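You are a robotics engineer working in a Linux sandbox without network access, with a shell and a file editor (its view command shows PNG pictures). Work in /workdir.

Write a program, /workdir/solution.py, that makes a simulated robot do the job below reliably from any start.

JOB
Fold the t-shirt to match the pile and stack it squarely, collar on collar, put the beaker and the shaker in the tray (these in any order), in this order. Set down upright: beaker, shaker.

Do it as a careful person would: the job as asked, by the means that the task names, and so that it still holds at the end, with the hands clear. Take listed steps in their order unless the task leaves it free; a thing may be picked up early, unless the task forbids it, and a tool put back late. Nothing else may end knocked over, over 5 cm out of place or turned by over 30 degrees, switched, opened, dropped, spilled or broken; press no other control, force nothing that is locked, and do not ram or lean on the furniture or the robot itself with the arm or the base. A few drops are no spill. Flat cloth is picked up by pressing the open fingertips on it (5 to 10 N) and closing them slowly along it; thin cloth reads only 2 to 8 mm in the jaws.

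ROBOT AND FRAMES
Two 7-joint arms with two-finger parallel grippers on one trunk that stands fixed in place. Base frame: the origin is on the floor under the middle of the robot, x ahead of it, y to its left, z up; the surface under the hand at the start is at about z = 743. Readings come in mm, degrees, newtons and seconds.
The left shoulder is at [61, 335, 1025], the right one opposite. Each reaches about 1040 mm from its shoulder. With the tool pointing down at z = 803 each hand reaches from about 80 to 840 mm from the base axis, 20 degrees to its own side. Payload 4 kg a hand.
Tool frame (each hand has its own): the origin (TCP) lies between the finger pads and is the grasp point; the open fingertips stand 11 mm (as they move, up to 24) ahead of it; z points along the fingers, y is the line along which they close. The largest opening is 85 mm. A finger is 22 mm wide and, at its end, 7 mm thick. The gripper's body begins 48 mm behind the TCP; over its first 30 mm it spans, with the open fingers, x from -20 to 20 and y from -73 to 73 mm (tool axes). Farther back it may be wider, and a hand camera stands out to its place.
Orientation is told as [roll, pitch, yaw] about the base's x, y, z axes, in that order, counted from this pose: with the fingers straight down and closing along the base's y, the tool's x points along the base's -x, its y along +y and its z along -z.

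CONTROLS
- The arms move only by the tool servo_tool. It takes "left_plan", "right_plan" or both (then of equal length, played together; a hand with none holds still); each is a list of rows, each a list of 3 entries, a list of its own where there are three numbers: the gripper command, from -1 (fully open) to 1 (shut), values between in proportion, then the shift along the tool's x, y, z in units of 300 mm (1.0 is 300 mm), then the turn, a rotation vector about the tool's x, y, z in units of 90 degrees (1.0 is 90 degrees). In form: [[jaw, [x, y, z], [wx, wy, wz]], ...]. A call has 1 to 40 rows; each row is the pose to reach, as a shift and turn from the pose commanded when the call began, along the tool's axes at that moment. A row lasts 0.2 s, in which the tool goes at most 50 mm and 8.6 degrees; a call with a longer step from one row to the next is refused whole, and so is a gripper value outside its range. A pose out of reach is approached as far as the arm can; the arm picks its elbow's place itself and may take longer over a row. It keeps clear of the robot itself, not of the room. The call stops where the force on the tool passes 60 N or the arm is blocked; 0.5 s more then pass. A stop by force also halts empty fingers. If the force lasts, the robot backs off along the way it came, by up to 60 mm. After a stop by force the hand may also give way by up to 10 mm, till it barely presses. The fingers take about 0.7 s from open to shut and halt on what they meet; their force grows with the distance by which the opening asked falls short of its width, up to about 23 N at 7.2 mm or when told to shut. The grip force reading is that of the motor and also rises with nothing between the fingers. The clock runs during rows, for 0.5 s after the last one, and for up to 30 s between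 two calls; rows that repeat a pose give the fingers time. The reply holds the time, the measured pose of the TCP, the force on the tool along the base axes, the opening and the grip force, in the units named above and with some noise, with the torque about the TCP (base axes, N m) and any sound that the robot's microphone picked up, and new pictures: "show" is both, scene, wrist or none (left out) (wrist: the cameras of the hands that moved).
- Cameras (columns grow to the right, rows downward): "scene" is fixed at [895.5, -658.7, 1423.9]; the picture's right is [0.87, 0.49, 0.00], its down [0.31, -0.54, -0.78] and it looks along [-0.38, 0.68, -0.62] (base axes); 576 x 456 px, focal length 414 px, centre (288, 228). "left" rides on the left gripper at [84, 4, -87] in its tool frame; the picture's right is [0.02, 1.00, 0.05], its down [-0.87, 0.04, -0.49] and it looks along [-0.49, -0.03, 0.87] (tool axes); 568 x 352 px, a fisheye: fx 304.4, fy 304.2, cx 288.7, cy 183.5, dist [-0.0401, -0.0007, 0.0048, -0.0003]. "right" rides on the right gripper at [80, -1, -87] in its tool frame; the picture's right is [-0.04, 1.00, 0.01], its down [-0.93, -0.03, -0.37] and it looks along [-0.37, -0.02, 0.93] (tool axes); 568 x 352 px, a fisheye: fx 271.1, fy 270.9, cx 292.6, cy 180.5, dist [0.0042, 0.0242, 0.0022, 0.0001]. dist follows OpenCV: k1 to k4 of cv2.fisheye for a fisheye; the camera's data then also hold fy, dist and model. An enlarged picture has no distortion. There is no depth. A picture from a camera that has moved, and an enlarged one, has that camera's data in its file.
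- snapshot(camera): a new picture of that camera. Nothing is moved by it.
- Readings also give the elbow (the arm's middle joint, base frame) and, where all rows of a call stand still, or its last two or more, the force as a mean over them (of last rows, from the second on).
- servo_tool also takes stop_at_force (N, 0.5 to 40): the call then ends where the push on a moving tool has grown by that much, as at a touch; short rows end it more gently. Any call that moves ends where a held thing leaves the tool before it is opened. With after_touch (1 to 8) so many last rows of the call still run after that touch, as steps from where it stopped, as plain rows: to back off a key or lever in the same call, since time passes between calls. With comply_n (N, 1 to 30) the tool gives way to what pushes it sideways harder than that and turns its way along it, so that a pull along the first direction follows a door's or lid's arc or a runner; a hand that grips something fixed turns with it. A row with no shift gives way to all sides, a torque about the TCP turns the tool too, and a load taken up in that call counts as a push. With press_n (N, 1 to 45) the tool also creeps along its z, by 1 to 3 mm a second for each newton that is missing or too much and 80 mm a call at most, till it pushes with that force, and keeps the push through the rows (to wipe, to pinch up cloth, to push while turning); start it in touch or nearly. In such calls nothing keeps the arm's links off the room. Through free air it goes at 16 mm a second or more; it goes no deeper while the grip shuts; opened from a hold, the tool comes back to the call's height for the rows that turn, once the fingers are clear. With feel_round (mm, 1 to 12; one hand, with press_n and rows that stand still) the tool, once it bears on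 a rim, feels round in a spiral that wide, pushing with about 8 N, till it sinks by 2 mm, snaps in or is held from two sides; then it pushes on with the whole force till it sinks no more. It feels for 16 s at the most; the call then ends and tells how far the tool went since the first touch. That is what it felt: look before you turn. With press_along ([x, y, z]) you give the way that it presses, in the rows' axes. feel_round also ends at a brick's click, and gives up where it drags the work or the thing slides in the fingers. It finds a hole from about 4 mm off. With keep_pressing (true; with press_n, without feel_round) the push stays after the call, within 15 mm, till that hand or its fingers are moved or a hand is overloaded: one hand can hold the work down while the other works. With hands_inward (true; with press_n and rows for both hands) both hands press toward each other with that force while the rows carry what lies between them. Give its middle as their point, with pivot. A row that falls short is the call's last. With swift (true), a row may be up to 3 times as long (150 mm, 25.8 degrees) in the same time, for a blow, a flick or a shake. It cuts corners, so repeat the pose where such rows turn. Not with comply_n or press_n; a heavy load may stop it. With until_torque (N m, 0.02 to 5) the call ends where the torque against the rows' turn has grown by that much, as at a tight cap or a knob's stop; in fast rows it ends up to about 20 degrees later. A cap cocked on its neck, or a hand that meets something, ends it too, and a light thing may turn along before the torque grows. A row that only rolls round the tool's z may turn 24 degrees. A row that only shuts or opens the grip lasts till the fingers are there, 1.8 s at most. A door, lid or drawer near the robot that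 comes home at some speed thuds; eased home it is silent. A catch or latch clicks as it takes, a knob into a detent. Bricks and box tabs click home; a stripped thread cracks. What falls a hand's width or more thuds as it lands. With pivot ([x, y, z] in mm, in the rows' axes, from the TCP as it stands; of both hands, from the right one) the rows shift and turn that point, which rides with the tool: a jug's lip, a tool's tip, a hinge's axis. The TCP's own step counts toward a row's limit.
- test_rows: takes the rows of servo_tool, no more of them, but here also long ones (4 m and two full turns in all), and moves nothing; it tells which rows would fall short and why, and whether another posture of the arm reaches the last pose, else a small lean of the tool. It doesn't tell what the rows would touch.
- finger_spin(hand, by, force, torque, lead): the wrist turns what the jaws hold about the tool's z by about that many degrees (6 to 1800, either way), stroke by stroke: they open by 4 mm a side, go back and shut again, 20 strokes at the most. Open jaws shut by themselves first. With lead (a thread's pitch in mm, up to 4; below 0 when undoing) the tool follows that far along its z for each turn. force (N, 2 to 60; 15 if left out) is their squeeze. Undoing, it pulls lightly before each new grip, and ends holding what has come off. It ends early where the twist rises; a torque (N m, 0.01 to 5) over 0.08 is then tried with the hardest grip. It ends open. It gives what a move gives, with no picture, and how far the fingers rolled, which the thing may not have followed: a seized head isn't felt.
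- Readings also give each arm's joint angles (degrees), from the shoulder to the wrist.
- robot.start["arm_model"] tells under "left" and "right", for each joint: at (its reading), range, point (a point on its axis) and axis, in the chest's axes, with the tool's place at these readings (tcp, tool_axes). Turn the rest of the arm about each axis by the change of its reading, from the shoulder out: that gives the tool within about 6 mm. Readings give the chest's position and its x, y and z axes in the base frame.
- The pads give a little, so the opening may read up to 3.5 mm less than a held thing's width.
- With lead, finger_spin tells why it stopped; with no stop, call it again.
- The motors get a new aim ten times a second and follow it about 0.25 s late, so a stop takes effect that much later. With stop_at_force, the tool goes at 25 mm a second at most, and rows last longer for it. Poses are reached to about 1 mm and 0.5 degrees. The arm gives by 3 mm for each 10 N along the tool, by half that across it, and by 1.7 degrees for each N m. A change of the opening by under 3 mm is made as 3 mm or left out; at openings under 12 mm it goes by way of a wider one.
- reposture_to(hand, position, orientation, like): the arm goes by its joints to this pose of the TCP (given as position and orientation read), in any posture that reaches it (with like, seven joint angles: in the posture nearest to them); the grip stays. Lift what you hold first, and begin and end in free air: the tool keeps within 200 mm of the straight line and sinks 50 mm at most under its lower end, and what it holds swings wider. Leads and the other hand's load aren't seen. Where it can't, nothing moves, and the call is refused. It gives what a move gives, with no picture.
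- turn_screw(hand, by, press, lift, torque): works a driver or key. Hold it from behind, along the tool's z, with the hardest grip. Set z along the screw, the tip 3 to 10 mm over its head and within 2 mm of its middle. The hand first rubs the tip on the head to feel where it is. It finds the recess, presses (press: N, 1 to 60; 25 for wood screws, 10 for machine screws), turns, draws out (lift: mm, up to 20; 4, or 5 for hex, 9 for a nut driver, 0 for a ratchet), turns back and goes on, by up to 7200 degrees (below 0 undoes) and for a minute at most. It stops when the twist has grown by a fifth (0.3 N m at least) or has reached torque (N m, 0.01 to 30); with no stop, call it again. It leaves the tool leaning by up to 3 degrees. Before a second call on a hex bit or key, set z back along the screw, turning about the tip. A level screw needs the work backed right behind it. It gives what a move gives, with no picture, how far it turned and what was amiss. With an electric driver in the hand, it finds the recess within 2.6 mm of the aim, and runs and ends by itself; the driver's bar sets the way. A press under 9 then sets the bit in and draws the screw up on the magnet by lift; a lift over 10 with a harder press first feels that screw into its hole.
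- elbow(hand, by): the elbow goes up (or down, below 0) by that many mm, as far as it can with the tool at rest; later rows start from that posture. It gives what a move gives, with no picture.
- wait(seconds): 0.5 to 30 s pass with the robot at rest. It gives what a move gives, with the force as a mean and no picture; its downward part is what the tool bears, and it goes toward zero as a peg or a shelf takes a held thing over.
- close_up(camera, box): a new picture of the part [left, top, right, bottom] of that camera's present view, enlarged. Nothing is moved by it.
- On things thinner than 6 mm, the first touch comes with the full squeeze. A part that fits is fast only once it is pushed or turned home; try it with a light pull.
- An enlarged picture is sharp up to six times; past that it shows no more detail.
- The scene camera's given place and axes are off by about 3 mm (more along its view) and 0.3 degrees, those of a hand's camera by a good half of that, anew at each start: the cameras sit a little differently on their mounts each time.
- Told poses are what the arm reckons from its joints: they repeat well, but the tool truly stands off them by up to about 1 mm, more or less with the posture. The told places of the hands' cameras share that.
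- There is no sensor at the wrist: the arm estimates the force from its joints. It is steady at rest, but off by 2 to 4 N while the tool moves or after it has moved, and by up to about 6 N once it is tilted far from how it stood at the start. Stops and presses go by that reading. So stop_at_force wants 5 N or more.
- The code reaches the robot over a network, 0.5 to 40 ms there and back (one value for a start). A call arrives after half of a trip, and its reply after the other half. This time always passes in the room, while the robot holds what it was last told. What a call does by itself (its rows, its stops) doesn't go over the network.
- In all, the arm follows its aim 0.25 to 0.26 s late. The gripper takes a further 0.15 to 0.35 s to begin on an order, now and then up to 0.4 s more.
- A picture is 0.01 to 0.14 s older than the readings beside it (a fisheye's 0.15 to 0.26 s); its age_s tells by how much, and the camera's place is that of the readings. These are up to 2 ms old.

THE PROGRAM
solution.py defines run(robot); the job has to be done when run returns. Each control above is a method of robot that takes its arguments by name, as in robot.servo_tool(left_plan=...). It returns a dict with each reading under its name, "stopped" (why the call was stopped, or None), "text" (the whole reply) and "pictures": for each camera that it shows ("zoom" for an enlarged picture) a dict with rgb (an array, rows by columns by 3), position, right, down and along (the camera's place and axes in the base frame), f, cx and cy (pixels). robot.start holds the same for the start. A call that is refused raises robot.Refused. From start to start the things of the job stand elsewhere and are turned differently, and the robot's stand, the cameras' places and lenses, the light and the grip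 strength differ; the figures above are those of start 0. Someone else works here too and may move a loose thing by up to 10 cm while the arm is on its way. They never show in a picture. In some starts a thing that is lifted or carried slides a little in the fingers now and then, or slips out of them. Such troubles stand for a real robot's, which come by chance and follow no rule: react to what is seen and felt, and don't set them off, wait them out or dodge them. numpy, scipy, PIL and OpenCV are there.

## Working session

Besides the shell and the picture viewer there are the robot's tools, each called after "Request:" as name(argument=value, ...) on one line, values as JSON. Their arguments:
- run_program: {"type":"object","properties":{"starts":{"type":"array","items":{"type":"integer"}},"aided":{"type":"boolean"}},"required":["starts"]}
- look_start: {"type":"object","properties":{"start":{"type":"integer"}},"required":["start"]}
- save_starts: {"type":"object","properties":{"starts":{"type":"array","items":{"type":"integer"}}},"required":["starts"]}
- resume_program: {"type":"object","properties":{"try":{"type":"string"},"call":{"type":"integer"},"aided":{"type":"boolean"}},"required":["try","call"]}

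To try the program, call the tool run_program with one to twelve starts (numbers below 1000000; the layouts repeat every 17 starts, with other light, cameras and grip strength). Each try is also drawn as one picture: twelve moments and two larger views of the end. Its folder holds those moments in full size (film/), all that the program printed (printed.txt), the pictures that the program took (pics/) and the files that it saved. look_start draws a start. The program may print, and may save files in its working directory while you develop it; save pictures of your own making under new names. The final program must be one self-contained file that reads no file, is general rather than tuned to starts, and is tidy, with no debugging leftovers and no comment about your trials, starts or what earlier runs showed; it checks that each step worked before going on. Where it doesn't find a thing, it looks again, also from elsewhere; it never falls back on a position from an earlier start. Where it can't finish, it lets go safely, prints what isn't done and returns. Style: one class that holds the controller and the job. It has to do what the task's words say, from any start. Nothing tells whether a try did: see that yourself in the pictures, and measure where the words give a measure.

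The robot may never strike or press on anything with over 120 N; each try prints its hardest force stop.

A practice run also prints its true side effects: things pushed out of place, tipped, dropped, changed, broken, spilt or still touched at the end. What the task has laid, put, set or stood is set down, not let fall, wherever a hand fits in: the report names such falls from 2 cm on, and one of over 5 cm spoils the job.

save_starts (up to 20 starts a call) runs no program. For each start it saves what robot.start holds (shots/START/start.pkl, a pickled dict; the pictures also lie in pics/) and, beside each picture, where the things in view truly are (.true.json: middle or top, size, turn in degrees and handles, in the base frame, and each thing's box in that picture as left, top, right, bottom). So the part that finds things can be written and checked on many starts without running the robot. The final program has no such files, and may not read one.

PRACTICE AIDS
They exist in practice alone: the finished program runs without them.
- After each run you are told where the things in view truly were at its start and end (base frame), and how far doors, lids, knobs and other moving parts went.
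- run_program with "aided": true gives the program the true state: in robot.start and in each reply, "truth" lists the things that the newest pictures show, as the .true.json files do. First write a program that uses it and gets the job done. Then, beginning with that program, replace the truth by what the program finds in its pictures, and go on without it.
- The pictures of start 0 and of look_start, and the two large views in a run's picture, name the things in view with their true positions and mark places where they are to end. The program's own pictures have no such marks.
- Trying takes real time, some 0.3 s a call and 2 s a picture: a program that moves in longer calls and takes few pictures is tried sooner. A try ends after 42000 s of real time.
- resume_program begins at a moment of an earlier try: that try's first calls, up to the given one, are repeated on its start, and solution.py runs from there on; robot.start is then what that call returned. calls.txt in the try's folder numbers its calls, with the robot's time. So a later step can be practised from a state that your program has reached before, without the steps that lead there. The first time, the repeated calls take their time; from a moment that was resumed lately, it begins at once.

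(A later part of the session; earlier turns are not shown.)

View /workdir/v/a.png

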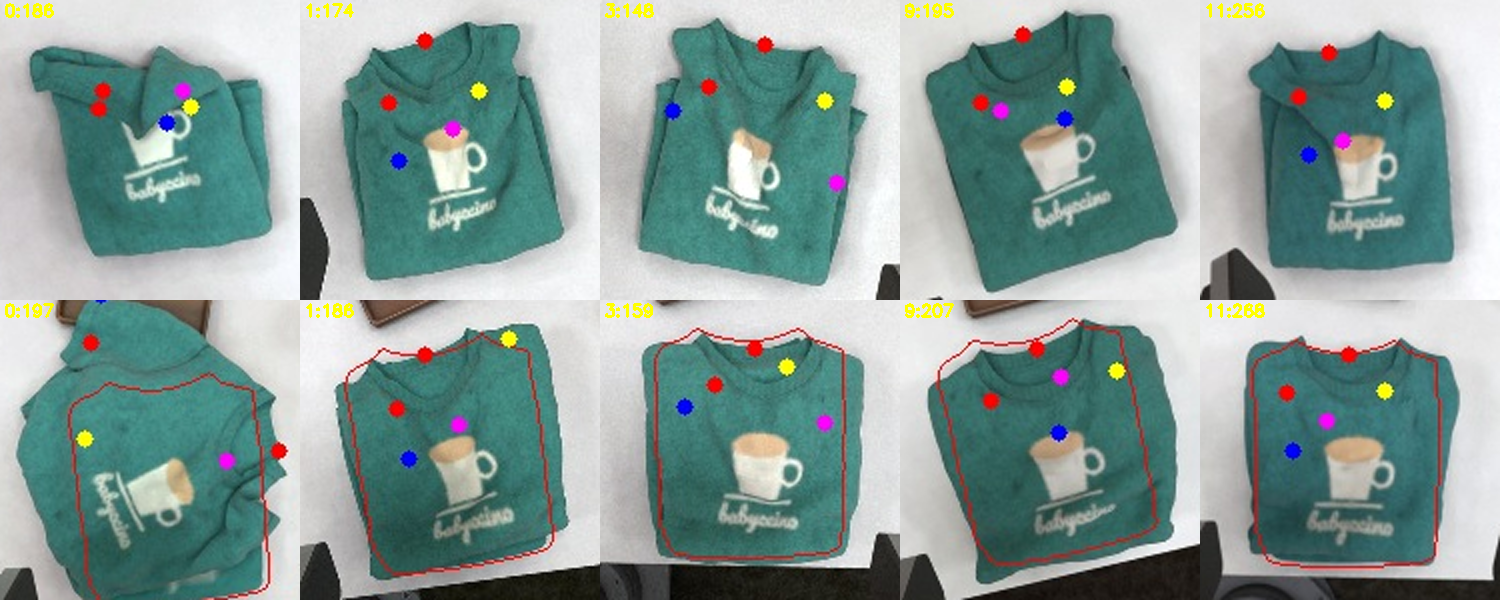

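```bash
cd /workdir && ls && wc -l src/* && cat src/00_head.py src/10_view.py src/15_shape.py
```

```text
base.py
build.py
dbg.py
e1.py
e2.py
e3.py
e4.py
e5.py
ed.py
geo.py
lg.sh
m.py
mm.py
mont.py
mt.py
mz.py
off.py
pics
runs
shots
sm.sh
solution.py
src
start0
t1.py
t2.py
t3.py
t4.py
t5.py
t6.py
v
  151 src/00_head.py
   70 src/10_view.py
   92 src/15_shape.py
  255 src/20_motion.py
  184 src/30_survey.py
  218 src/40_cups.py
   84 src/50_cloth.py
  146 src/55_spread.py
   97 src/60_fold.py
 1297 total
"""Fold a crumpled t-shirt onto its pile, then stand the beaker and the shaker in the tray.

Lengths are in mm and angles in degrees, in the base frame. A hand's pose is the vector
[x, y, z, turn, lean, roll, gap] of its fingertips. With all angles zero the fingers point
down and close along y, with the camera on the far side; turn is about the vertical, lean
tips the fingers toward the camera's side and roll tips them along their closing line.
"""
from itertools import permutations

import cv2
import numpy as np
from scipy import ndimage
from scipy.sparse import coo_matrix
from scipy.sparse.csgraph import dijkstra
from scipy.spatial import cKDTree
from scipy.spatial.distance import cdist
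from scipy.spatial.transform import Rotation

HANDS = ("left", "right")
SIDE = {"left": 1, "right": -1}
OTHER = {"left": "right", "right": "left"}
X, Y, Z, TURN, LEAN, ROLL, GAP = range(7)
OPEN = 85.0                 # widest opening of the jaws
TIP = 24.0                  # shut fingertips ahead of the TCP
TABLE_GUESS = 743.0         # told height of the table, refined by touch
DEPTH = 600.0               # how far beyond the table's near edge the hands may work
CELL = 2.0                  # cell size of the maps of the table
MAP_ORIGIN = np.array([100.0, -1000.0])
MAP_SHAPE = (550, 1000)
PINCH = 26.0                # opening with which an edge of the cloth is pinched
BITE = 10.0                 # how far inside the cloth's edge the middle of such a pinch lies
# For each cup: the height at which it is gripped, and its height over its radius.
CUPS = {"beaker": {"grip": 34.0, "tallness": 2.0}, "shaker": {"grip": 44.0, "tallness": 2.8}}
# Half the outline of the flat shirt: how far below the collar's tips, how far from its middle line.
HALF_SHIRT = np.array([(13, 0), (10, 35), (0, 54), (33, 130), (68, 185), (132, 243), (190, 200), (187, 155),
                       (434, 152), (434, 0)], float)
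SHOULDER, CUFF, HEM, CHEST = np.array([45.0, 150.0]), HALF_SHIRT[5], HALF_SHIRT[8], np.array([135.0, 0.0])
SPAN = 146.0                # how far apart the hands hold the folded shirt
# Radii of the balls that enclose a forearm, its hand and the hand's camera.
ARM_RADII = np.array([60] * 5 + [50] * 4 + [30])


class Trouble(Exception):
    """A step did not work out."""


def unit(vector):
    return np.asarray(vector, float) / (np.linalg.norm(vector) + 1e-9)


def heading(angle):
    return np.array([np.cos(np.radians(angle)), np.sin(np.radians(angle))])


def bearing(vector):
    return float(np.degrees(np.arctan2(vector[1], vector[0])))


def left_of(vector):
    return np.array([-vector[1], vector[0]])


def wrap(angle, period=360.0):
    return (angle + period / 2) % period - period / 2


def distance(a, b):
    return float(np.linalg.norm(np.subtract(a, b)))


def pose(xy, z, turn=0.0, lean=0.0, roll=0.0, gap=0.0):
    return np.array([xy[0], xy[1], z, turn, lean, roll, gap], float)


def changed(old, xy=None, z=None, turn=None, lean=None, roll=None, gap=None, up=0.0):
    """A copy of a pose with some of its entries replaced."""
    new = np.array(old, float)
    if xy is not None:
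        new[:2] = xy
    for index, value in ((Z, z), (TURN, turn), (LEAN, lean), (ROLL, roll), (GAP, gap)):
        if value is not None:
            new[index] = value
    new[Z] += up
    return new


def tool_axes(at):
    angles = at[..., TURN:GAP] * [1, -1, 1]
    return Rotation.from_euler("ZYX", angles, degrees=True).as_matrix() * [1, -1, -1]


def to_cells(points):
    return (np.asarray(points, float)[..., :2] - MAP_ORIGIN) / CELL


def to_points(cells):
    return np.asarray(cells, float) * CELL + MAP_ORIGIN


def sample(layer, points):
    """The values of a map at points of the table."""
    cells = np.clip(np.rint(to_cells(points)).astype(int), 0, np.array(MAP_SHAPE) - 1)
    return layer[cells[..., 0], cells[..., 1]]


def disc(radius):
    size = 2 * int(round(radius / CELL)) + 1
    return cv2.getStructuringElement(cv2.MORPH_ELLIPSE, (size, size))


def morph(mask, operation, radius):
    return cv2.morphologyEx(mask.astype(np.uint8), operation, disc(radius)) > 0


def blobs(mask, least_area):
    """The connected parts of a map that cover at least that area, largest first."""
    count, labels, stats, _ = cv2.connectedComponentsWithStats(mask.astype(np.uint8))
    areas = stats[:, cv2.CC_STAT_AREA] * CELL ** 2
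    return [labels == k for k in sorted(range(1, count), key=lambda k: -areas[k])
            if areas[k] >= least_area]


def outline(mask):
    """The outer border of a map's largest part, counter-clockwise seen from above."""
    contours, _ = cv2.findContours(mask.astype(np.uint8), cv2.RETR_EXTERNAL, cv2.CHAIN_APPROX_NONE)
    return to_points(max(contours, key=cv2.contourArea)[:, 0, ::-1])


def middle(mask):
    return to_points(np.argwhere(mask).mean(0))


GRID = to_points(np.moveaxis(np.indices(MAP_SHAPE), 0, -1)).astype(np.float32)


def project(picture, points):
    """Pixel columns and rows of base-frame points in a pinhole or fisheye picture."""
    axes = np.array([picture["right"], picture["down"], picture["along"]], np.float32)
    local = (points - np.asarray(picture["position"], np.float32)) @ axes.T
    x, y, z = np.moveaxis(local, -1, 0)
    if picture.get("model") == "fisheye":
        radius = np.hypot(x, y) + 1e-6
        angle = np.arctan2(radius, z)
        scale = angle * np.polyval(np.float32([*picture["dist"][::-1], 1]), angle ** 2) / radius
    else:
        scale = 1 / np.maximum(z, 1e-3)
    columns = picture["cx"] - 0.5 + picture["f"] * x * scale
    rows = picture["cy"] - 0.5 + picture.get("fy", picture["f"]) * y * scale
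    return np.where(z > 1, columns, -9).astype(np.float32), rows.astype(np.float32)


def box_corners(xs, ys, zs):
    return np.array([[x, y, z] for x in xs for y in ys for z in zs], float)


def gripper_boxes(gap):
    """Boxes in the tool frame around the fingers, their links and the gripper's body."""
    tip = TIP - 13 * (gap / OPEN) ** 3
    boxes = [box_corners((-20, 20), (-45, 45), (-80, -60))]
    for side in (-1, 1):
        inner = side * gap / 2
        boxes.append(box_corners((-11, 11), (inner, inner + side * 10), (tip - 40, tip)))
        boxes.append(box_corners((-19, 19), (inner, inner + side * 32), (-80, tip - 40)))
    return boxes


def table_view(picture, height, hidden=None):
    """A picture laid onto a level plane, balanced on the table's colour and sorted by hue."""
    points = np.dstack([GRID, np.full(MAP_SHAPE, height, np.float32)])
    columns, rows = project(picture, points)
    free = np.ones(picture["rgb"].shape[:2], np.uint8) if hidden is None else 1 - hidden
    seen = cv2.remap(free, columns, rows, cv2.INTER_NEAREST) > 0
    rgb = cv2.remap(picture["rgb"], columns, rows, cv2.INTER_LINEAR, borderMode=cv2.BORDER_REPLICATE)
    return {"rgb": rgb.astype(np.float32), "seen": seen, "eye": np.array(picture["position"], float)}


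def sort_colours(view, table):
    """Add masks of the cloth's, the beaker's and the brown things' hues to a view."""
    pixels = view["rgb"][view["seen"] & table][::7]
    if len(pixels) < 20:
        raise Trouble("the table is not in view")
    white = np.median(pixels[pixels[:, 0] >= 0.8 * np.percentile(pixels[:, 0], 95)], axis=0)
    view["rgb"] = (view["rgb"] + 2) / (white + 2)
    red, green, blue = np.moveaxis(cv2.GaussianBlur(view["rgb"], (0, 0), 0.7), -1, 0)
    a, b = np.log(green / red), np.log(blue / green)
    lit = view["seen"] & (red + green > 0.15)
    view["cloth"] = lit & (a > 0.25) & (np.abs(b) < 0.6 * a)
    view["beaker"] = lit & (b < -0.17) & (b < 1.8 * a) & (a < 0.1) & (red > 0.35)
    view["brown"] = lit & (a < -0.16) & (b > 1.7 * a) & (green < 0.65)
    view["pale"] = lit & (red > 0.5) & (np.hypot(a, b) < 0.16)
    return view


def filled(mask):
    return ndimage.binary_fill_holes(mask)


def hull(mask):
    corners = cv2.convexHull(np.argwhere(mask)[:, ::-1].astype(np.int32))
    return cv2.fillConvexPoly(np.zeros(MAP_SHAPE, np.uint8), corners, 1) > 0


def clearance_map(mask):
    """Each cell's distance from the nearest cell of the mask."""
    return cv2.distanceTransform((~mask).astype(np.uint8), cv2.DIST_L2, 5) * CELL


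def rectangle(points):
    """Centre, unit long axis, length and width of the smallest rectangle around points."""
    centre, (length, width), angle = cv2.minAreaRect(np.float32(points))
    if width > length:
        length, width, angle = width, length, angle + 90
    return np.array(centre), heading(angle), length, width


def raised(view, points, plane, height):
    """Where points seen on a plane truly are if they lie that much above it."""
    eye = view["eye"]
    return eye[:2] + (points - eye[:2]) * (1 - height / (eye[2] - plane))


def resample(corners, step):
    """Evenly spaced points along a line through corners; further columns are carried along."""
    corners = np.asarray(corners, float)
    gone = np.r_[0, np.cumsum(np.linalg.norm(np.diff(corners[:, :3], axis=0), axis=1))]
    stops = np.linspace(0, gone[-1], int(np.ceil(gone[-1] / step)) + 1)
    return np.stack([np.interp(stops, gone, column) for column in corners.T], -1)


def ring(corners, step):
    """Evenly spaced points round a polygon, counter-clockwise, and their outward normals."""
    if cv2.contourArea(np.float32(corners), True) < 0:
        corners = corners[::-1]
    points = resample(np.vstack([corners, corners[:1]]), step)[:-1]
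    tangents = np.roll(points, -1, 0) - np.roll(points, 1, 0)
    return points, tangents[:, ::-1] * [1, -1] / np.linalg.norm(tangents, axis=1, keepdims=True)


def turned(points, angle):
    return np.asarray(points, float) @ np.array([heading(angle), heading(angle + 90)])


def mirrored(points, origin, normal):
    return points - 2 * ((points - origin) @ normal)[..., None] * normal


EDGE, EDGE_NORMALS = ring(np.vstack([HALF_SHIRT, HALF_SHIRT[-2:0:-1] * [1, -1]]), 8)
FABRIC = np.array([(x, y) for x in range(6, 500, 12) for y in range(-294, 300, 12)
                   if cv2.pointPolygonTest(np.float32(EDGE), (x, y), False) > 0], float)


def shirt_guesses(border, normals):
    """Places and turns of a flat shirt whose edge runs along much of a border."""
    guesses, centre = [], border.mean(0)
    for angle in range(0, 360, 4):
        own, seen = np.nonzero(turned(EDGE_NORMALS, angle) @ normals.T > 0.96)
        votes = border[seen] - turned(EDGE, angle)[own] - centre
        counts = ndimage.gaussian_filter(np.histogram2d(*votes.T, 100, [[-500, 500]] * 2)[0], 0.9)
        for peak in np.argwhere((counts == ndimage.maximum_filter(counts, 7)) & (counts > 0.7 * counts.max())):
            guesses.append((counts[tuple(peak)], centre + 10 * peak - 495, float(angle)))
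    return [guess[1:] for guess in sorted(guesses, key=lambda guess: -guess[0])[:50]]


def settle_guess(tree, normals, neck, angle):
    """Shift and turn a flat shirt till its edge lies best on the border near it."""
    for gate in (20, 16, 12, 10, 8, 8):
        arms, own = turned(EDGE, angle), turned(EDGE_NORMALS, angle)
        apart, nearest = tree.query(neck + arms)
        near = (apart < gate) & ((own * normals[nearest]).sum(1) > 0.8)
        slopes = np.c_[own, (arms[:, 0] * own[:, 1] - arms[:, 1] * own[:, 0]) / 200][near]
        misses = ((tree.data[nearest] - neck - arms) * own).sum(1)[near]
        step = np.linalg.solve(slopes.T @ slopes + np.eye(3), slopes.T @ misses)
        neck, angle = neck + step[:2], angle + np.degrees(step[2] / 200)
    return neck, angle


def match_shirt(mask):
    """Explain a patch of cloth as a flat shirt with up to two flaps folded over.

    Gives the neck's place, the bearing from there to the hem, where each point of EDGE lies,
    which of them show in the outline and which of those have no other part on or under them.
    """
    border, normals = ring(outline(mask), 6)
    tree, outside = cKDTree(border), clearance_map(mask)
    cloth = to_points(5 * np.argwhere(mask[::5, ::5]))
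    corners = cv2.approxPolyDP(cv2.convexHull(np.float32(border)), 8, True)[:, 0]
    creases = [(a, -unit(left_of(b - a))) for a, b in zip(corners, np.roll(corners, -1, 0))
               if distance(a, b) > 60]
    matches = []
    for guess in shirt_guesses(border, normals):
        neck, angle = settle_guess(tree, normals, *guess)
        points = neck + turned(np.vstack([EDGE, EDGE + EDGE_NORMALS, FABRIC]), angle)
        folds = np.zeros(len(points), int)
        for _ in range(2):
            flaps = [(points - origin) @ normal > 0 for origin, normal in creases]
            tries = [np.where(flap[:, None], mirrored(points, *crease), points)
                     for flap, crease in zip(flaps, creases)]
            astray = [np.mean(sample(outside, layout) > 10) for layout in tries]
            if min(astray, default=1) < np.mean(sample(outside, points) > 10) - 0.015:
                points, folds = tries[np.argmin(astray)], folds + flaps[np.argmin(astray)]
        edge, beside, fabric = np.split(points, [len(EDGE), 2 * len(EDGE)])
        apart, nearest = tree.query(edge)
        shows = (apart < 9) & (((beside - edge) * normals[nearest]).sum(1) > 0.7)
        wrong = np.mean(sample(outside, fabric) > 10) + np.mean(cKDTree(fabric).query(cloth)[0] > 16)
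        matches.append({"score": len(set(nearest[shows])) / len(EDGE) - wrong, "neck": neck, "angle": angle,
                        "edge": edge, "shows": shows, "fabric": fabric, "apart": apart,
                        "normals": beside - edge, "folds": folds[:len(EDGE)], "nearest": border[nearest]})
    best = max(matches, key=lambda match: match["score"])
    stacked = (cdist(best["edge"], best["fabric"]) < 28) & (cdist(EDGE, FABRIC) > 70)
    best["free"] = best["shows"] & ~stacked.any(1)
    return best
```

```bash
cd /workdir && cat src/20_motion.py src/30_survey.py
```

```text
class Job:
    """The controller of both arms and the steps of the job."""

    def __init__(self, robot):
        self.robot = robot
        self.reading = robot.start
        self.table_z, self.settled = TABLE_GUESS, True
        self.at = {hand: self.measured_pose(hand) for hand in HANDS}
        chest = np.array(robot.start["chest position"])
        model = robot.start["arm_model"]
        self.shoulder = {hand: chest + [*model[hand]["point"][0][:2], 0] for hand in HANDS}
        joints = np.array(model["left"]["point"])
        self.upper_arm = distance(joints[1], joints[3])
        self.forearm = distance(joints[3], joints[5])
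        self.hand_length = distance(joints[5], model["left"]["tcp"]) + TIP
        self.mount = {}
        for hand in HANDS:
            (tcp, axes), camera = self.measured_frame(hand), robot.start["pictures"][hand]
            self.mount[hand] = {key: axes.T @ camera[key] for key in ("right", "down", "along")}
            self.mount[hand]["position"] = axes.T @ (camera["position"] - tcp)
        self.table = (np.abs(GRID[..., 0] - 620) < 180) & (np.abs(GRID[..., 1]) < 400)
        self.origin, self.ahead, self.along = np.array([250.0, 0.0]), heading(0), heading(90)
        self.ends = self.pile = self.pile_height = None
        self.chance = np.random.default_rng(0)
        self.places, self.cups = {}, {}

    # ------------------------------------------------------------------ motion

    def measured_frame(self, hand):
        """The TCP and the tool's axes as last read."""
        turn = Rotation.from_euler("xyz", self.reading[hand + "_orientation"], degrees=True)
        return np.array(self.reading[hand + "_position"], float), turn.as_matrix() * [-1, 1, -1]

    def measured_pose(self, hand):
        tcp, axes = self.measured_frame(hand)
        turn, lean, roll = Rotation.from_matrix(axes * [1, -1, -1]).as_euler("ZYX", degrees=True)
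        return np.array([*(tcp + TIP * axes[:, 2]), turn, -lean, roll, self.gap(hand)])

    def gap(self, hand):
        return self.reading[hand + "_finger_gap"]

    def force(self, hand):
        return np.array(self.reading[hand + "_force"], float)

    def azimuth(self, hand, xy):
        return bearing(np.subtract(xy[:2], self.shoulder[hand][:2]))

    def joints_for(self, hand, at):
        """Joint angles of the elbow-up posture for poses, and how far they are from full stretch."""
        axes = tool_axes(at)
        x, y, z = (at[..., :3] - self.hand_length * axes[..., 2] - self.shoulder[hand]).T
        span, a, b = np.sqrt(x * x + y * y + z * z), self.upper_arm, self.forearm
        bend = np.arccos(np.clip((span ** 2 - a * a - b * b) / (2 * a * b), -1, 1))
        rise = np.arccos(np.clip((span ** 2 + a * a - b * b) / (2 * a * span), -1, 1))
        swing, pitch = np.arctan2(y, x), np.arccos(z / span) - rise
        forearm = Rotation.from_euler("ZY", np.stack([swing, pitch + bend], -1))
        local = forearm.inv().as_matrix() @ (axes * [-1, -1, 1])
        twist = np.arctan2(local[..., 1, 2], local[..., 0, 2])
        spin = np.arctan2(local[..., 2, 1], -local[..., 2, 0])
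        flex = np.arccos(np.clip(local[..., 2, 2], -1, 1))
        over = (flex < np.pi / 4) & (np.abs(twist) > np.pi / 2)
        twist, spin = (SIDE[hand] * wrap(angle + np.pi * over, 2 * np.pi) for angle in (twist, spin))
        joints = [-SIDE[hand] * swing, pitch, 0 * bend, bend, twist, np.where(over, -flex, flex), spin]
        return np.degrees(joints), a + b - span

    def ease(self, hand, at):
        """Least margin of poses to the arm's limits, in degrees or the like; below 0: out of reach."""
        joints, slack = self.joints_for(hand, at)
        return np.min([(slack - 12) / 3, 141 - joints[3], 125 - abs(joints[4]), 113 - joints[5],
                       165 - abs(joints[6])], axis=0)

    def arm_balls(self, hand, poses):
        """The centres of the balls that enclose an arm, for each of several poses."""
        axes, (swing, pitch) = tool_axes(poses), np.radians(self.joints_for(hand, poses)[0][:2])
        upper = [np.sin(pitch) * np.cos(swing), -SIDE[hand] * np.sin(pitch) * np.sin(swing), np.cos(pitch)]
        elbow = self.shoulder[hand] + self.upper_arm * np.transpose(upper)
        wrist, body = (poses[:, :3] - back * axes[..., 2] for back in (self.hand_length, 70))
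        camera = poses[:, :3] + axes @ (self.mount[hand]["position"] - [0, 0, TIP + 10])
        return np.stack([*np.linspace(elbow, wrist, 5), *np.linspace(wrist, body, 5)[1:], camera], 1)

    def steer(self, hand, path, closing, obstacles):
        """Cost and poses of leading pinched cloth along rows of x, y, height and the cloth's turn.

        The hand closes about along a bearing, turns with the cloth, leans as little as it can
        and keeps clear of the other arm's balls.
        """
        turns, leans = np.mgrid[-160:161:10, 0:76:7.5].reshape(2, -1)
        turns += 10 * round(self.azimuth(hand, path[0]) / 10) + wrap(closing, 10)
        poses = np.zeros((len(path), len(turns), 7))
        poses[..., :3], poses[..., TURN], poses[..., LEAN] = path[:, None, :3], turns, leans
        poses[..., Z] += self.table_z + 11 * np.sin(np.radians(leans))
        ease = np.array([self.ease(hand, row) for row in poses])
        for row, margins, balls in zip(poses, ease, obstacles):
            apart = (cdist(self.arm_balls(hand, row).reshape(-1, 3), balls) - ARM_RADII).min(1)
            margins[:] = np.minimum(margins, (apart.reshape(len(row), -1) - ARM_RADII).min(1) / 8)
        weight = np.r_[1, np.full(len(path) - 2, 1 / len(path)), 1][:, None]
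        strain = weight * (leans * (1 + (leans > 50)) / 2 + np.abs(turns - turns.mean()) / 30)
        strain += np.maximum(4 - ease, 0) * np.where(ease < 1, 400, 1)
        steps = ((turns - turns[:, None]) ** 2 + (leans - leans[:, None]) ** 2) / 200
        nearby = np.argsort(steps, axis=1)[:, :21]
        step_costs, plans = np.take_along_axis(steps, nearby, 1), []
        for first in np.unique(turns):
            costs = strain + weight * (turns - first - path[:, 3:]) ** 2 / 60
            totals = [np.where(turns == first, costs[0], np.inf) + wrap(first + 90 - closing, 180) ** 2 / 60]
            for cost in costs[1:]:
                totals.append(cost + (totals[-1][nearby] + step_costs).min(1))
            plans.append(totals)
        totals = min(plans, key=lambda totals: totals[-1].min())
        states = [totals[-1].argmin()]
        for total in totals[-2::-1]:
            states.append(nearby[states[-1]][(total[nearby[states[-1]]] + step_costs[states[-1]]).argmin()])
        best = poses[np.arange(len(path)), states[::-1]]
        best[1:-1, TURN:GAP] = (best[:-2] + 2 * best[1:-1] + best[2:])[:, TURN:GAP] / 4
        return totals[-1].min(), best

    def steer_hands(self, choices):
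        """The poses for the cheapest of several choices of a path and a closing bearing per hand, or None."""
        plans = []
        for choice in choices:
            for order in permutations(choice):
                other, count = OTHER[order[0]], len(choice[order[0]][0])
                spots = choice[other][0][:, :3] + [0, 0, self.table_z + 90] if other in choice else np.zeros((count, 3))
                obstacles, total, poses = np.repeat(spots[:, None], len(ARM_RADII), 1), 0, {}
                for hand in order:
                    cost, poses[hand] = self.steer(hand, *choice[hand], obstacles)
                    obstacles, total = self.arm_balls(hand, poses[hand]), total + cost
                if total < 1000:
                    plans.append((total, poses))
        return min(plans, key=lambda plan: plan[0])[1] if plans else None

    def move(self, speed=240.0, spin=42.0, **options):
        """Lead the hands through lists of poses (left=..., right=...), in step with each other.

        Other options go to servo_tool. Returns why the move was stopped, or None.
        """
        paths = {hand: np.vstack([self.at[hand], options.pop(hand)])
                 for hand in HANDS if hand in options}
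        rows = {hand: [] for hand in paths}
        for leg in range(max(len(path) for path in paths.values()) - 1):
            ends = {hand: path[np.minimum([leg, leg + 1], len(path) - 1)]
                    for hand, path in paths.items()}
            seconds = 0.1
            for first, last in ends.values():
                turn, lean, roll = np.abs(last - first)[TURN:GAP]
                angle = np.hypot(turn + roll, lean)
                way = distance(first[:3], last[:3]) + TIP * np.radians(angle)
                seconds = max(seconds, way / speed, angle / spin)
            count = int(np.ceil(seconds / 0.2 - 1e-6))
            for hand, (first, last) in ends.items():
                rows[hand] += list(np.linspace(first, last, count + 1)[1:])
        if speed > 245 or spin > 42:
            options["swift"] = True
        while any(rows.values()):
            count = min(self.rows_in_one_call(hand, poses) for hand, poses in rows.items())
            stopped = self.play({hand: poses[:count] for hand, poses in rows.items()}, **options)
            if stopped or not all(self.arrived(hand, poses[count - 1]) for hand, poses in rows.items()):
                return stopped
            rows = {hand: poses[count:] for hand, poses in rows.items()}
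        return None

    def rows_in_one_call(self, hand, poses):
        turned = np.abs(np.array(poses[:40]) - self.at[hand])[:, TURN:GAP].sum(1)
        return int(np.argmax(turned > 170)) if turned.max() > 170 else len(turned)

    def play(self, rows, **options):
        """One call of servo_tool through the given poses."""
        for hand, poses in rows.items():
            axes = tool_axes(self.at[hand])
            tcp = self.at[hand][:3] - TIP * axes[:, 2]
            plan = []
            for at in poses:
                goal = tool_axes(at)
                shift = axes.T @ (at[:3] - TIP * goal[:, 2] - tcp)
                turn = Rotation.from_matrix(axes.T @ goal).as_rotvec(degrees=True)
                jaw = float(np.clip(1 - 2 * at[GAP] / OPEN, -1, 1))
                plan.append([jaw, (shift / 300).tolist(), (turn / 90).tolist()])
            options[hand + "_plan"] = plan
        self.reading = self.robot.servo_tool(**options)
        for hand, poses in rows.items():
            self.note_pose(hand, poses[-1])
        return self.reading["stopped"]

    def note_pose(self, hand, asked):
        """Take the measured pose as the hand's own, with the opening that was asked for."""
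        at, self.settled = self.measured_pose(hand), False
        self.at[hand] = changed(at, turn=asked[TURN] + wrap(at[TURN] - asked[TURN]), gap=asked[GAP])

    def arrived(self, hand, goal):
        miss = self.at[hand] - goal
        return np.linalg.norm(miss[:3]) < 8 and np.abs(miss[TURN:GAP]).max() < 4

    def reposture(self, hand, goal):
        """Go to a pose by the joints, into the elbow-up posture."""
        axes = tool_axes(goal)
        angles = Rotation.from_matrix(axes * [-1, 1, -1]).as_euler("xyz", degrees=True)
        try:
            self.reading = self.robot.reposture_to(
                hand=hand, position=(goal[:3] - TIP * axes[:, 2]).tolist(),
                orientation=angles.tolist(), like=self.joints_for(hand, goal)[0].tolist())
        except self.robot.Refused:
            return False
        self.note_pose(hand, changed(goal, gap=self.at[hand][GAP]))
        return self.arrived(hand, goal)

    def rest(self, seconds=0.5):
        self.reading = self.robot.wait(seconds=seconds)
        self.settled = True

    def within_reach(self, hand, at, most_lean=90):
        """The pose with its lean changed no more than the arm needs, or None."""
        for lean in sorted(range(0, most_lean + 1, 5), key=lambda lean: abs(lean - at[LEAN])):
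            if self.ease(hand, changed(at, lean=lean)) > 2:
                return changed(at, lean=lean)
        return None

    def travel(self, clear=150.0, **goals):
        """Bring empty hands to poses, keeping that far above the table on the way."""
        paths = {hand: np.array([self.above(hand, self.at[hand], clear), self.above(hand, goal, clear), goal])
                 for hand, goal in goals.items()}
        needed = [any(self.at[hand][Z] < path[0][Z] - 5 for hand, path in paths.items()),
                  any(path[2][Z] < path[1][Z] for path in paths.values()), True]
        self.move(speed=550, spin=110, **{hand: path[needed] for hand, path in paths.items()})
        for attempt in range(3):
            short = {hand: goal for hand, goal in goals.items() if not self.arrived(hand, goal)}
            if not short:
                return
            for hand, goal in short.items():
                if attempt:
                    self.move(**{hand: self.above(hand, self.at[hand], 200)})
                    self.reposture(hand, self.above(hand, goal, 200))
            self.move(**short)
        if not all(self.arrived(hand, goal) for hand, goal in goals.items()):
            raise Trouble("a hand does not get to its place")

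    def above(self, hand, at, height):
        """The pose raised to at least that height, and drawn in if that lies beyond the arm's stretch."""
        at = changed(at, z=max(at[Z], self.table_z + height))
        excess = max(12 - self.joints_for(hand, at)[1], 0)
        return changed(at, at[:2] - 1.2 * excess * heading(self.azimuth(hand, at)))

    def home(self, hand):
        """The pose, out of the way, from which a hand's camera sees its half of the table."""
        return pose(self.spot(90, SIDE[hand] * 330), self.table_z + 520, lean=30, gap=OPEN)

    def go_home(self, *hands, shift=0):
        goals = {hand: changed(self.home(hand), self.home(hand)[:2] + shift) for hand in hands}
        self.travel(**{hand: self.within_reach(hand, goal) for hand, goal in goals.items()})
        for hand in hands:
            joints = self.reading[hand + "_joint angles"]
            if abs(joints[2]) > 50 or abs(joints[4]) > 90:
                self.reposture(hand, self.at[hand])

    def set_gap(self, gap, *hands):
        self.move(**{hand: changed(self.at[hand], gap=gap) for hand in hands})

    # ------------------------------------------------------------------ looking

    def look(self, hand, around=None, radius=0.0, level=0.0):
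        """A view of the table by a hand's camera; enlarged if a place and its radius are given."""
        if not self.settled:
            self.rest()
        if around is None:
            picture = self.robot.snapshot(camera=hand)["pictures"][hand]
        else:
            ring = [[*(around + radius * heading(a)), self.table_z] for a in range(0, 360, 30)]
            camera = self.hand_camera(hand)
            columns, rows = project(camera, np.array(ring))
            height, width = camera["rgb"].shape[:2]
            left, right = np.clip([columns.min(), columns.max()], [40, 100], [width - 100, width - 40])
            top, bottom = np.clip([rows.min(), rows.max()], [0, 60], [height - 60, height])
            box = [int(left), int(top), int(right), int(bottom)]
            picture = self.robot.close_up(camera=hand, box=box)["pictures"]["zoom"]
        tcp, axes = self.measured_frame(hand)
        hidden = np.zeros(picture["rgb"].shape[:2], np.uint8)
        for box in gripper_boxes(self.gap(hand)):
            pixels = np.stack(project(picture, tcp + box @ axes.T), -1)
            cv2.fillConvexPoly(hidden, cv2.convexHull(np.clip(pixels, -9999, 9999).astype(np.int32)), 1)
        hidden = cv2.dilate(hidden, np.ones((int(picture["f"] / 22),) * 2, np.uint8))
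        return sort_colours(table_view(picture, self.table_z + level, hidden), self.table)

    def hand_camera(self, hand):
        """The data of a hand's camera at the hand's present pose."""
        tcp, axes = self.measured_frame(hand)
        camera = dict(self.robot.start["pictures"][hand])
        camera.update({key: axes @ vector for key, vector in self.mount[hand].items()})
        camera["position"] += tcp
        return camera

    def on_table(self, points):
        """Distance beyond the table's near edge and place along it, growing to the left."""
        return (np.asarray(points)[..., :2] - self.origin) @ np.array([self.ahead, self.along]).T

    def spot(self, beyond, along):
        return self.origin + beyond * self.ahead + along * self.along

    def survey(self):
        """Find the table, its height and the things on it."""
        for hand in HANDS:
            self.reposture(hand, changed(self.home(hand), up=-60))
        self.go_home(*HANDS)
        views = [self.look(hand) for hand in HANDS]
        self.find_table(views)
        self.feel_table(views)
        self.go_home(*HANDS)
        self.find_table([self.look(hand) for hand in HANDS])
        self.take_stock()
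        self.pile_height = self.feel(middle(self.places["pile"]), 75) - self.table_z
        self.find_pile()

    def find_table(self, views):
        """Fit the near edge and the ends of the table top."""
        left = GRID[..., 1] > 0
        bright = np.where(left, *[view["seen"] & (view["rgb"][..., 0] > 0.55) for view in views])
        parts = blobs(morph(bright, cv2.MORPH_OPEN, 8), 1e5)
        if not parts:
            raise Trouble("the table was not found")
        top = max(parts, key=lambda part: (part & self.table).sum())
        columns = np.flatnonzero(top.any(0))
        edge = to_points(np.stack([top[:, columns].argmax(0), columns], -1))
        fits = []
        for angle in np.arange(-30, 30, 0.25):
            offsets = np.sort(edge @ heading(angle))
            counts = np.searchsorted(offsets, offsets + 8) - np.arange(len(offsets))
            fits.append((counts.max(), angle, offsets[counts.argmax()] + 4))
        _, angle, offset = max(fits)
        self.ahead = heading(angle)
        self.along = left_of(self.ahead)
        self.origin = np.array([offset / self.ahead[0], 0.0])
        beyond, along = np.moveaxis(self.on_table(GRID), -1, 0)
        self.ends = np.percentile(along[blobs(top & (beyond < 560), 0)[0]], [0.1, 99.9])
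        self.table = (beyond > 0) & (beyond < DEPTH + 100) & (along > self.ends[0]) & (along < self.ends[1])

    def feel(self, place, height):
        """Lower the right fingertips from a height onto a place; returns where they touch."""
        above = self.within_reach("right", pose(place, self.table_z + height, self.azimuth("right", place)))
        self.travel(right=above)
        self.rest()
        if not self.move(right=changed(above, up=-65), speed=12, stop_at_force=7):
            raise Trouble("no surface was felt")
        return self.at["right"][Z]

    def feel_table(self, views):
        """Touch a bare place of the table to learn its height."""
        room = clearance_map(~(self.table & views[0]["pale"] & views[1]["pale"]))
        room[np.linalg.norm(GRID - self.shoulder["right"][:2], axis=-1) > 690] = 0
        self.table_z = self.feel(to_points(np.unravel_index(room.argmax(), MAP_SHAPE)), 30)

    def take_stock(self):
        """Find the shirt, the pile, the tray and the two cups from above, from several places if need be."""
        sights = {}
        for shift in (0, 150 * self.ahead - 120 * self.along, 150 * self.ahead + 120 * self.along):
            self.go_home(*HANDS, shift=shift)
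            for hand in HANDS:
                view = self.look(hand)
                for name, part in self.things_in(view).items():
                    sights.setdefault(name, []).append((view, part))
            missing = {"pile", "tray", *CUPS} - set(sights)
            if not missing:
                break
        else:
            raise Trouble("not found: " + ", ".join(sorted(missing)))
        self.places = {}
        for name, seen in sights.items():
            if name in CUPS:
                view, part = max(seen, key=lambda sight: sight[1].sum())
                self.cups[name] = raised(view, middle(part), self.table_z, 25)
            else:
                self.places[name] = min(seen, key=lambda sight: distance(sight[0]["eye"][:2], middle(sight[1])))[1]

    def things_in(self, view):
        """The largest patch of each kind of thing in a view."""
        cloth = filled(morph(view["cloth"] & self.table, cv2.MORPH_CLOSE, 4))
        bare = ~cloth & (clearance_map(~self.table) > 14)
        if self.pile and cloth[self.pile["mask"]].mean() > 0.9:
            shade = sample(self.pile["mask"], raised(view, GRID, self.table_z, 1.7 * self.pile_height))
            apart = cloth & (clearance_map(hull(shade | self.pile["mask"])) > 12)
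            found = [("pile", self.pile["mask"])] + [("shirt", part) for part in blobs(apart, 8000)]
        else:
            found = [("pile" if self.is_pile(view, part) else "shirt", part) for part in blobs(cloth, 8000)]
        for part in blobs(filled(morph(view["brown"] & bare, cv2.MORPH_CLOSE, 8)), 150):
            found.append(("tray" if rectangle(outline(part))[3] > 72 else "shaker", part))
        found += [("beaker", part) for part in blobs(filled(morph(view["beaker"] & bare, cv2.MORPH_CLOSE, 8)), 400)]
        return dict(found[::-1])

    def is_pile(self, view, part):
        """The pile is the cloth that lies squarely with its print up, near where it was seen before."""
        if self.pile and distance(middle(part), self.pile["centre"]) > 170:
            return False
        _, _, length, width = rectangle(outline(part))
        printed = morph(hull(part), cv2.MORPH_ERODE, 35) & view["seen"] & ~view["cloth"]
        return hull(part).sum() * CELL ** 2 > 0.82 * length * width and printed.sum() > 0.04 * part.sum()

    def overhead(self, hand, place, height):
        """A pose from which a hand's camera sees a place of the table from above."""
        for drop in np.arange(0, height - 100, 30):
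            for lean in (25, 35, 45, 55):
                for turn in (bearing(self.ahead), self.azimuth(hand, place)):
                    at = pose(place, self.table_z + height - drop, turn, lean, gap=OPEN)
                    at[:2] -= (tool_axes(at) @ (self.mount[hand]["position"] - [0, 0, TIP]))[:2]
                    at[:2] -= heading(turn) * (height - drop) * np.tan(np.radians(max(lean - 35, 0)))
                    if self.ease(hand, at) > 2:
                        return at
        raise Trouble(f"the {hand} camera cannot look down on {np.rint(place)}")

    def see_folded(self, place, level, hand="right"):
        """The rectangle of folded shirts near a place, seen from straight above; its axis points to the collar."""
        for _ in range(2):
            self.travel(**{hand: self.overhead(hand, place, 300)})
            view = self.look(hand, place, 230, level)
            parts = blobs(filled(morph(view["cloth"], cv2.MORPH_OPEN, 4)), 15000)
            if not parts:
                raise Trouble("the folded shirts were not found")
            part = min(parts, key=lambda part: distance(middle(part), place))
            place, before = middle(part), place
            if distance(place, before) < 40:
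                break
        centre, axis, length, width = rectangle(outline(part))
        printed = morph(hull(part), cv2.MORPH_ERODE, 26) & ~view["cloth"]
        if printed.any() and (middle(printed) - centre) @ axis > 0:
            axis = -axis
        return {"centre": centre, "axis": axis, "length": length, "width": width, "mask": part,
                "printed": printed, "view": view}

    def find_pile(self):
        self.pile = self.see_folded(middle(self.places["pile"]), 0.4 * self.pile_height)
        self.places["pile"] = self.pile["mask"]

    def find_tray(self):
        """The tray's centre, long axis, length and width, seen from close above."""
        guess = middle(self.places["tray"])
        self.travel(right=self.overhead("right", guess, 260))
        view = self.look("right", guess, 220)
        for part in blobs(filled(morph(view["brown"] & self.table, cv2.MORPH_CLOSE, 8)), 4000):
            tray = rectangle(raised(view, outline(part), self.table_z, 14))
            if tray[3] > 72:
                self.places["tray"] = part
                return tray
        raise Trouble("the tray was not found")
```

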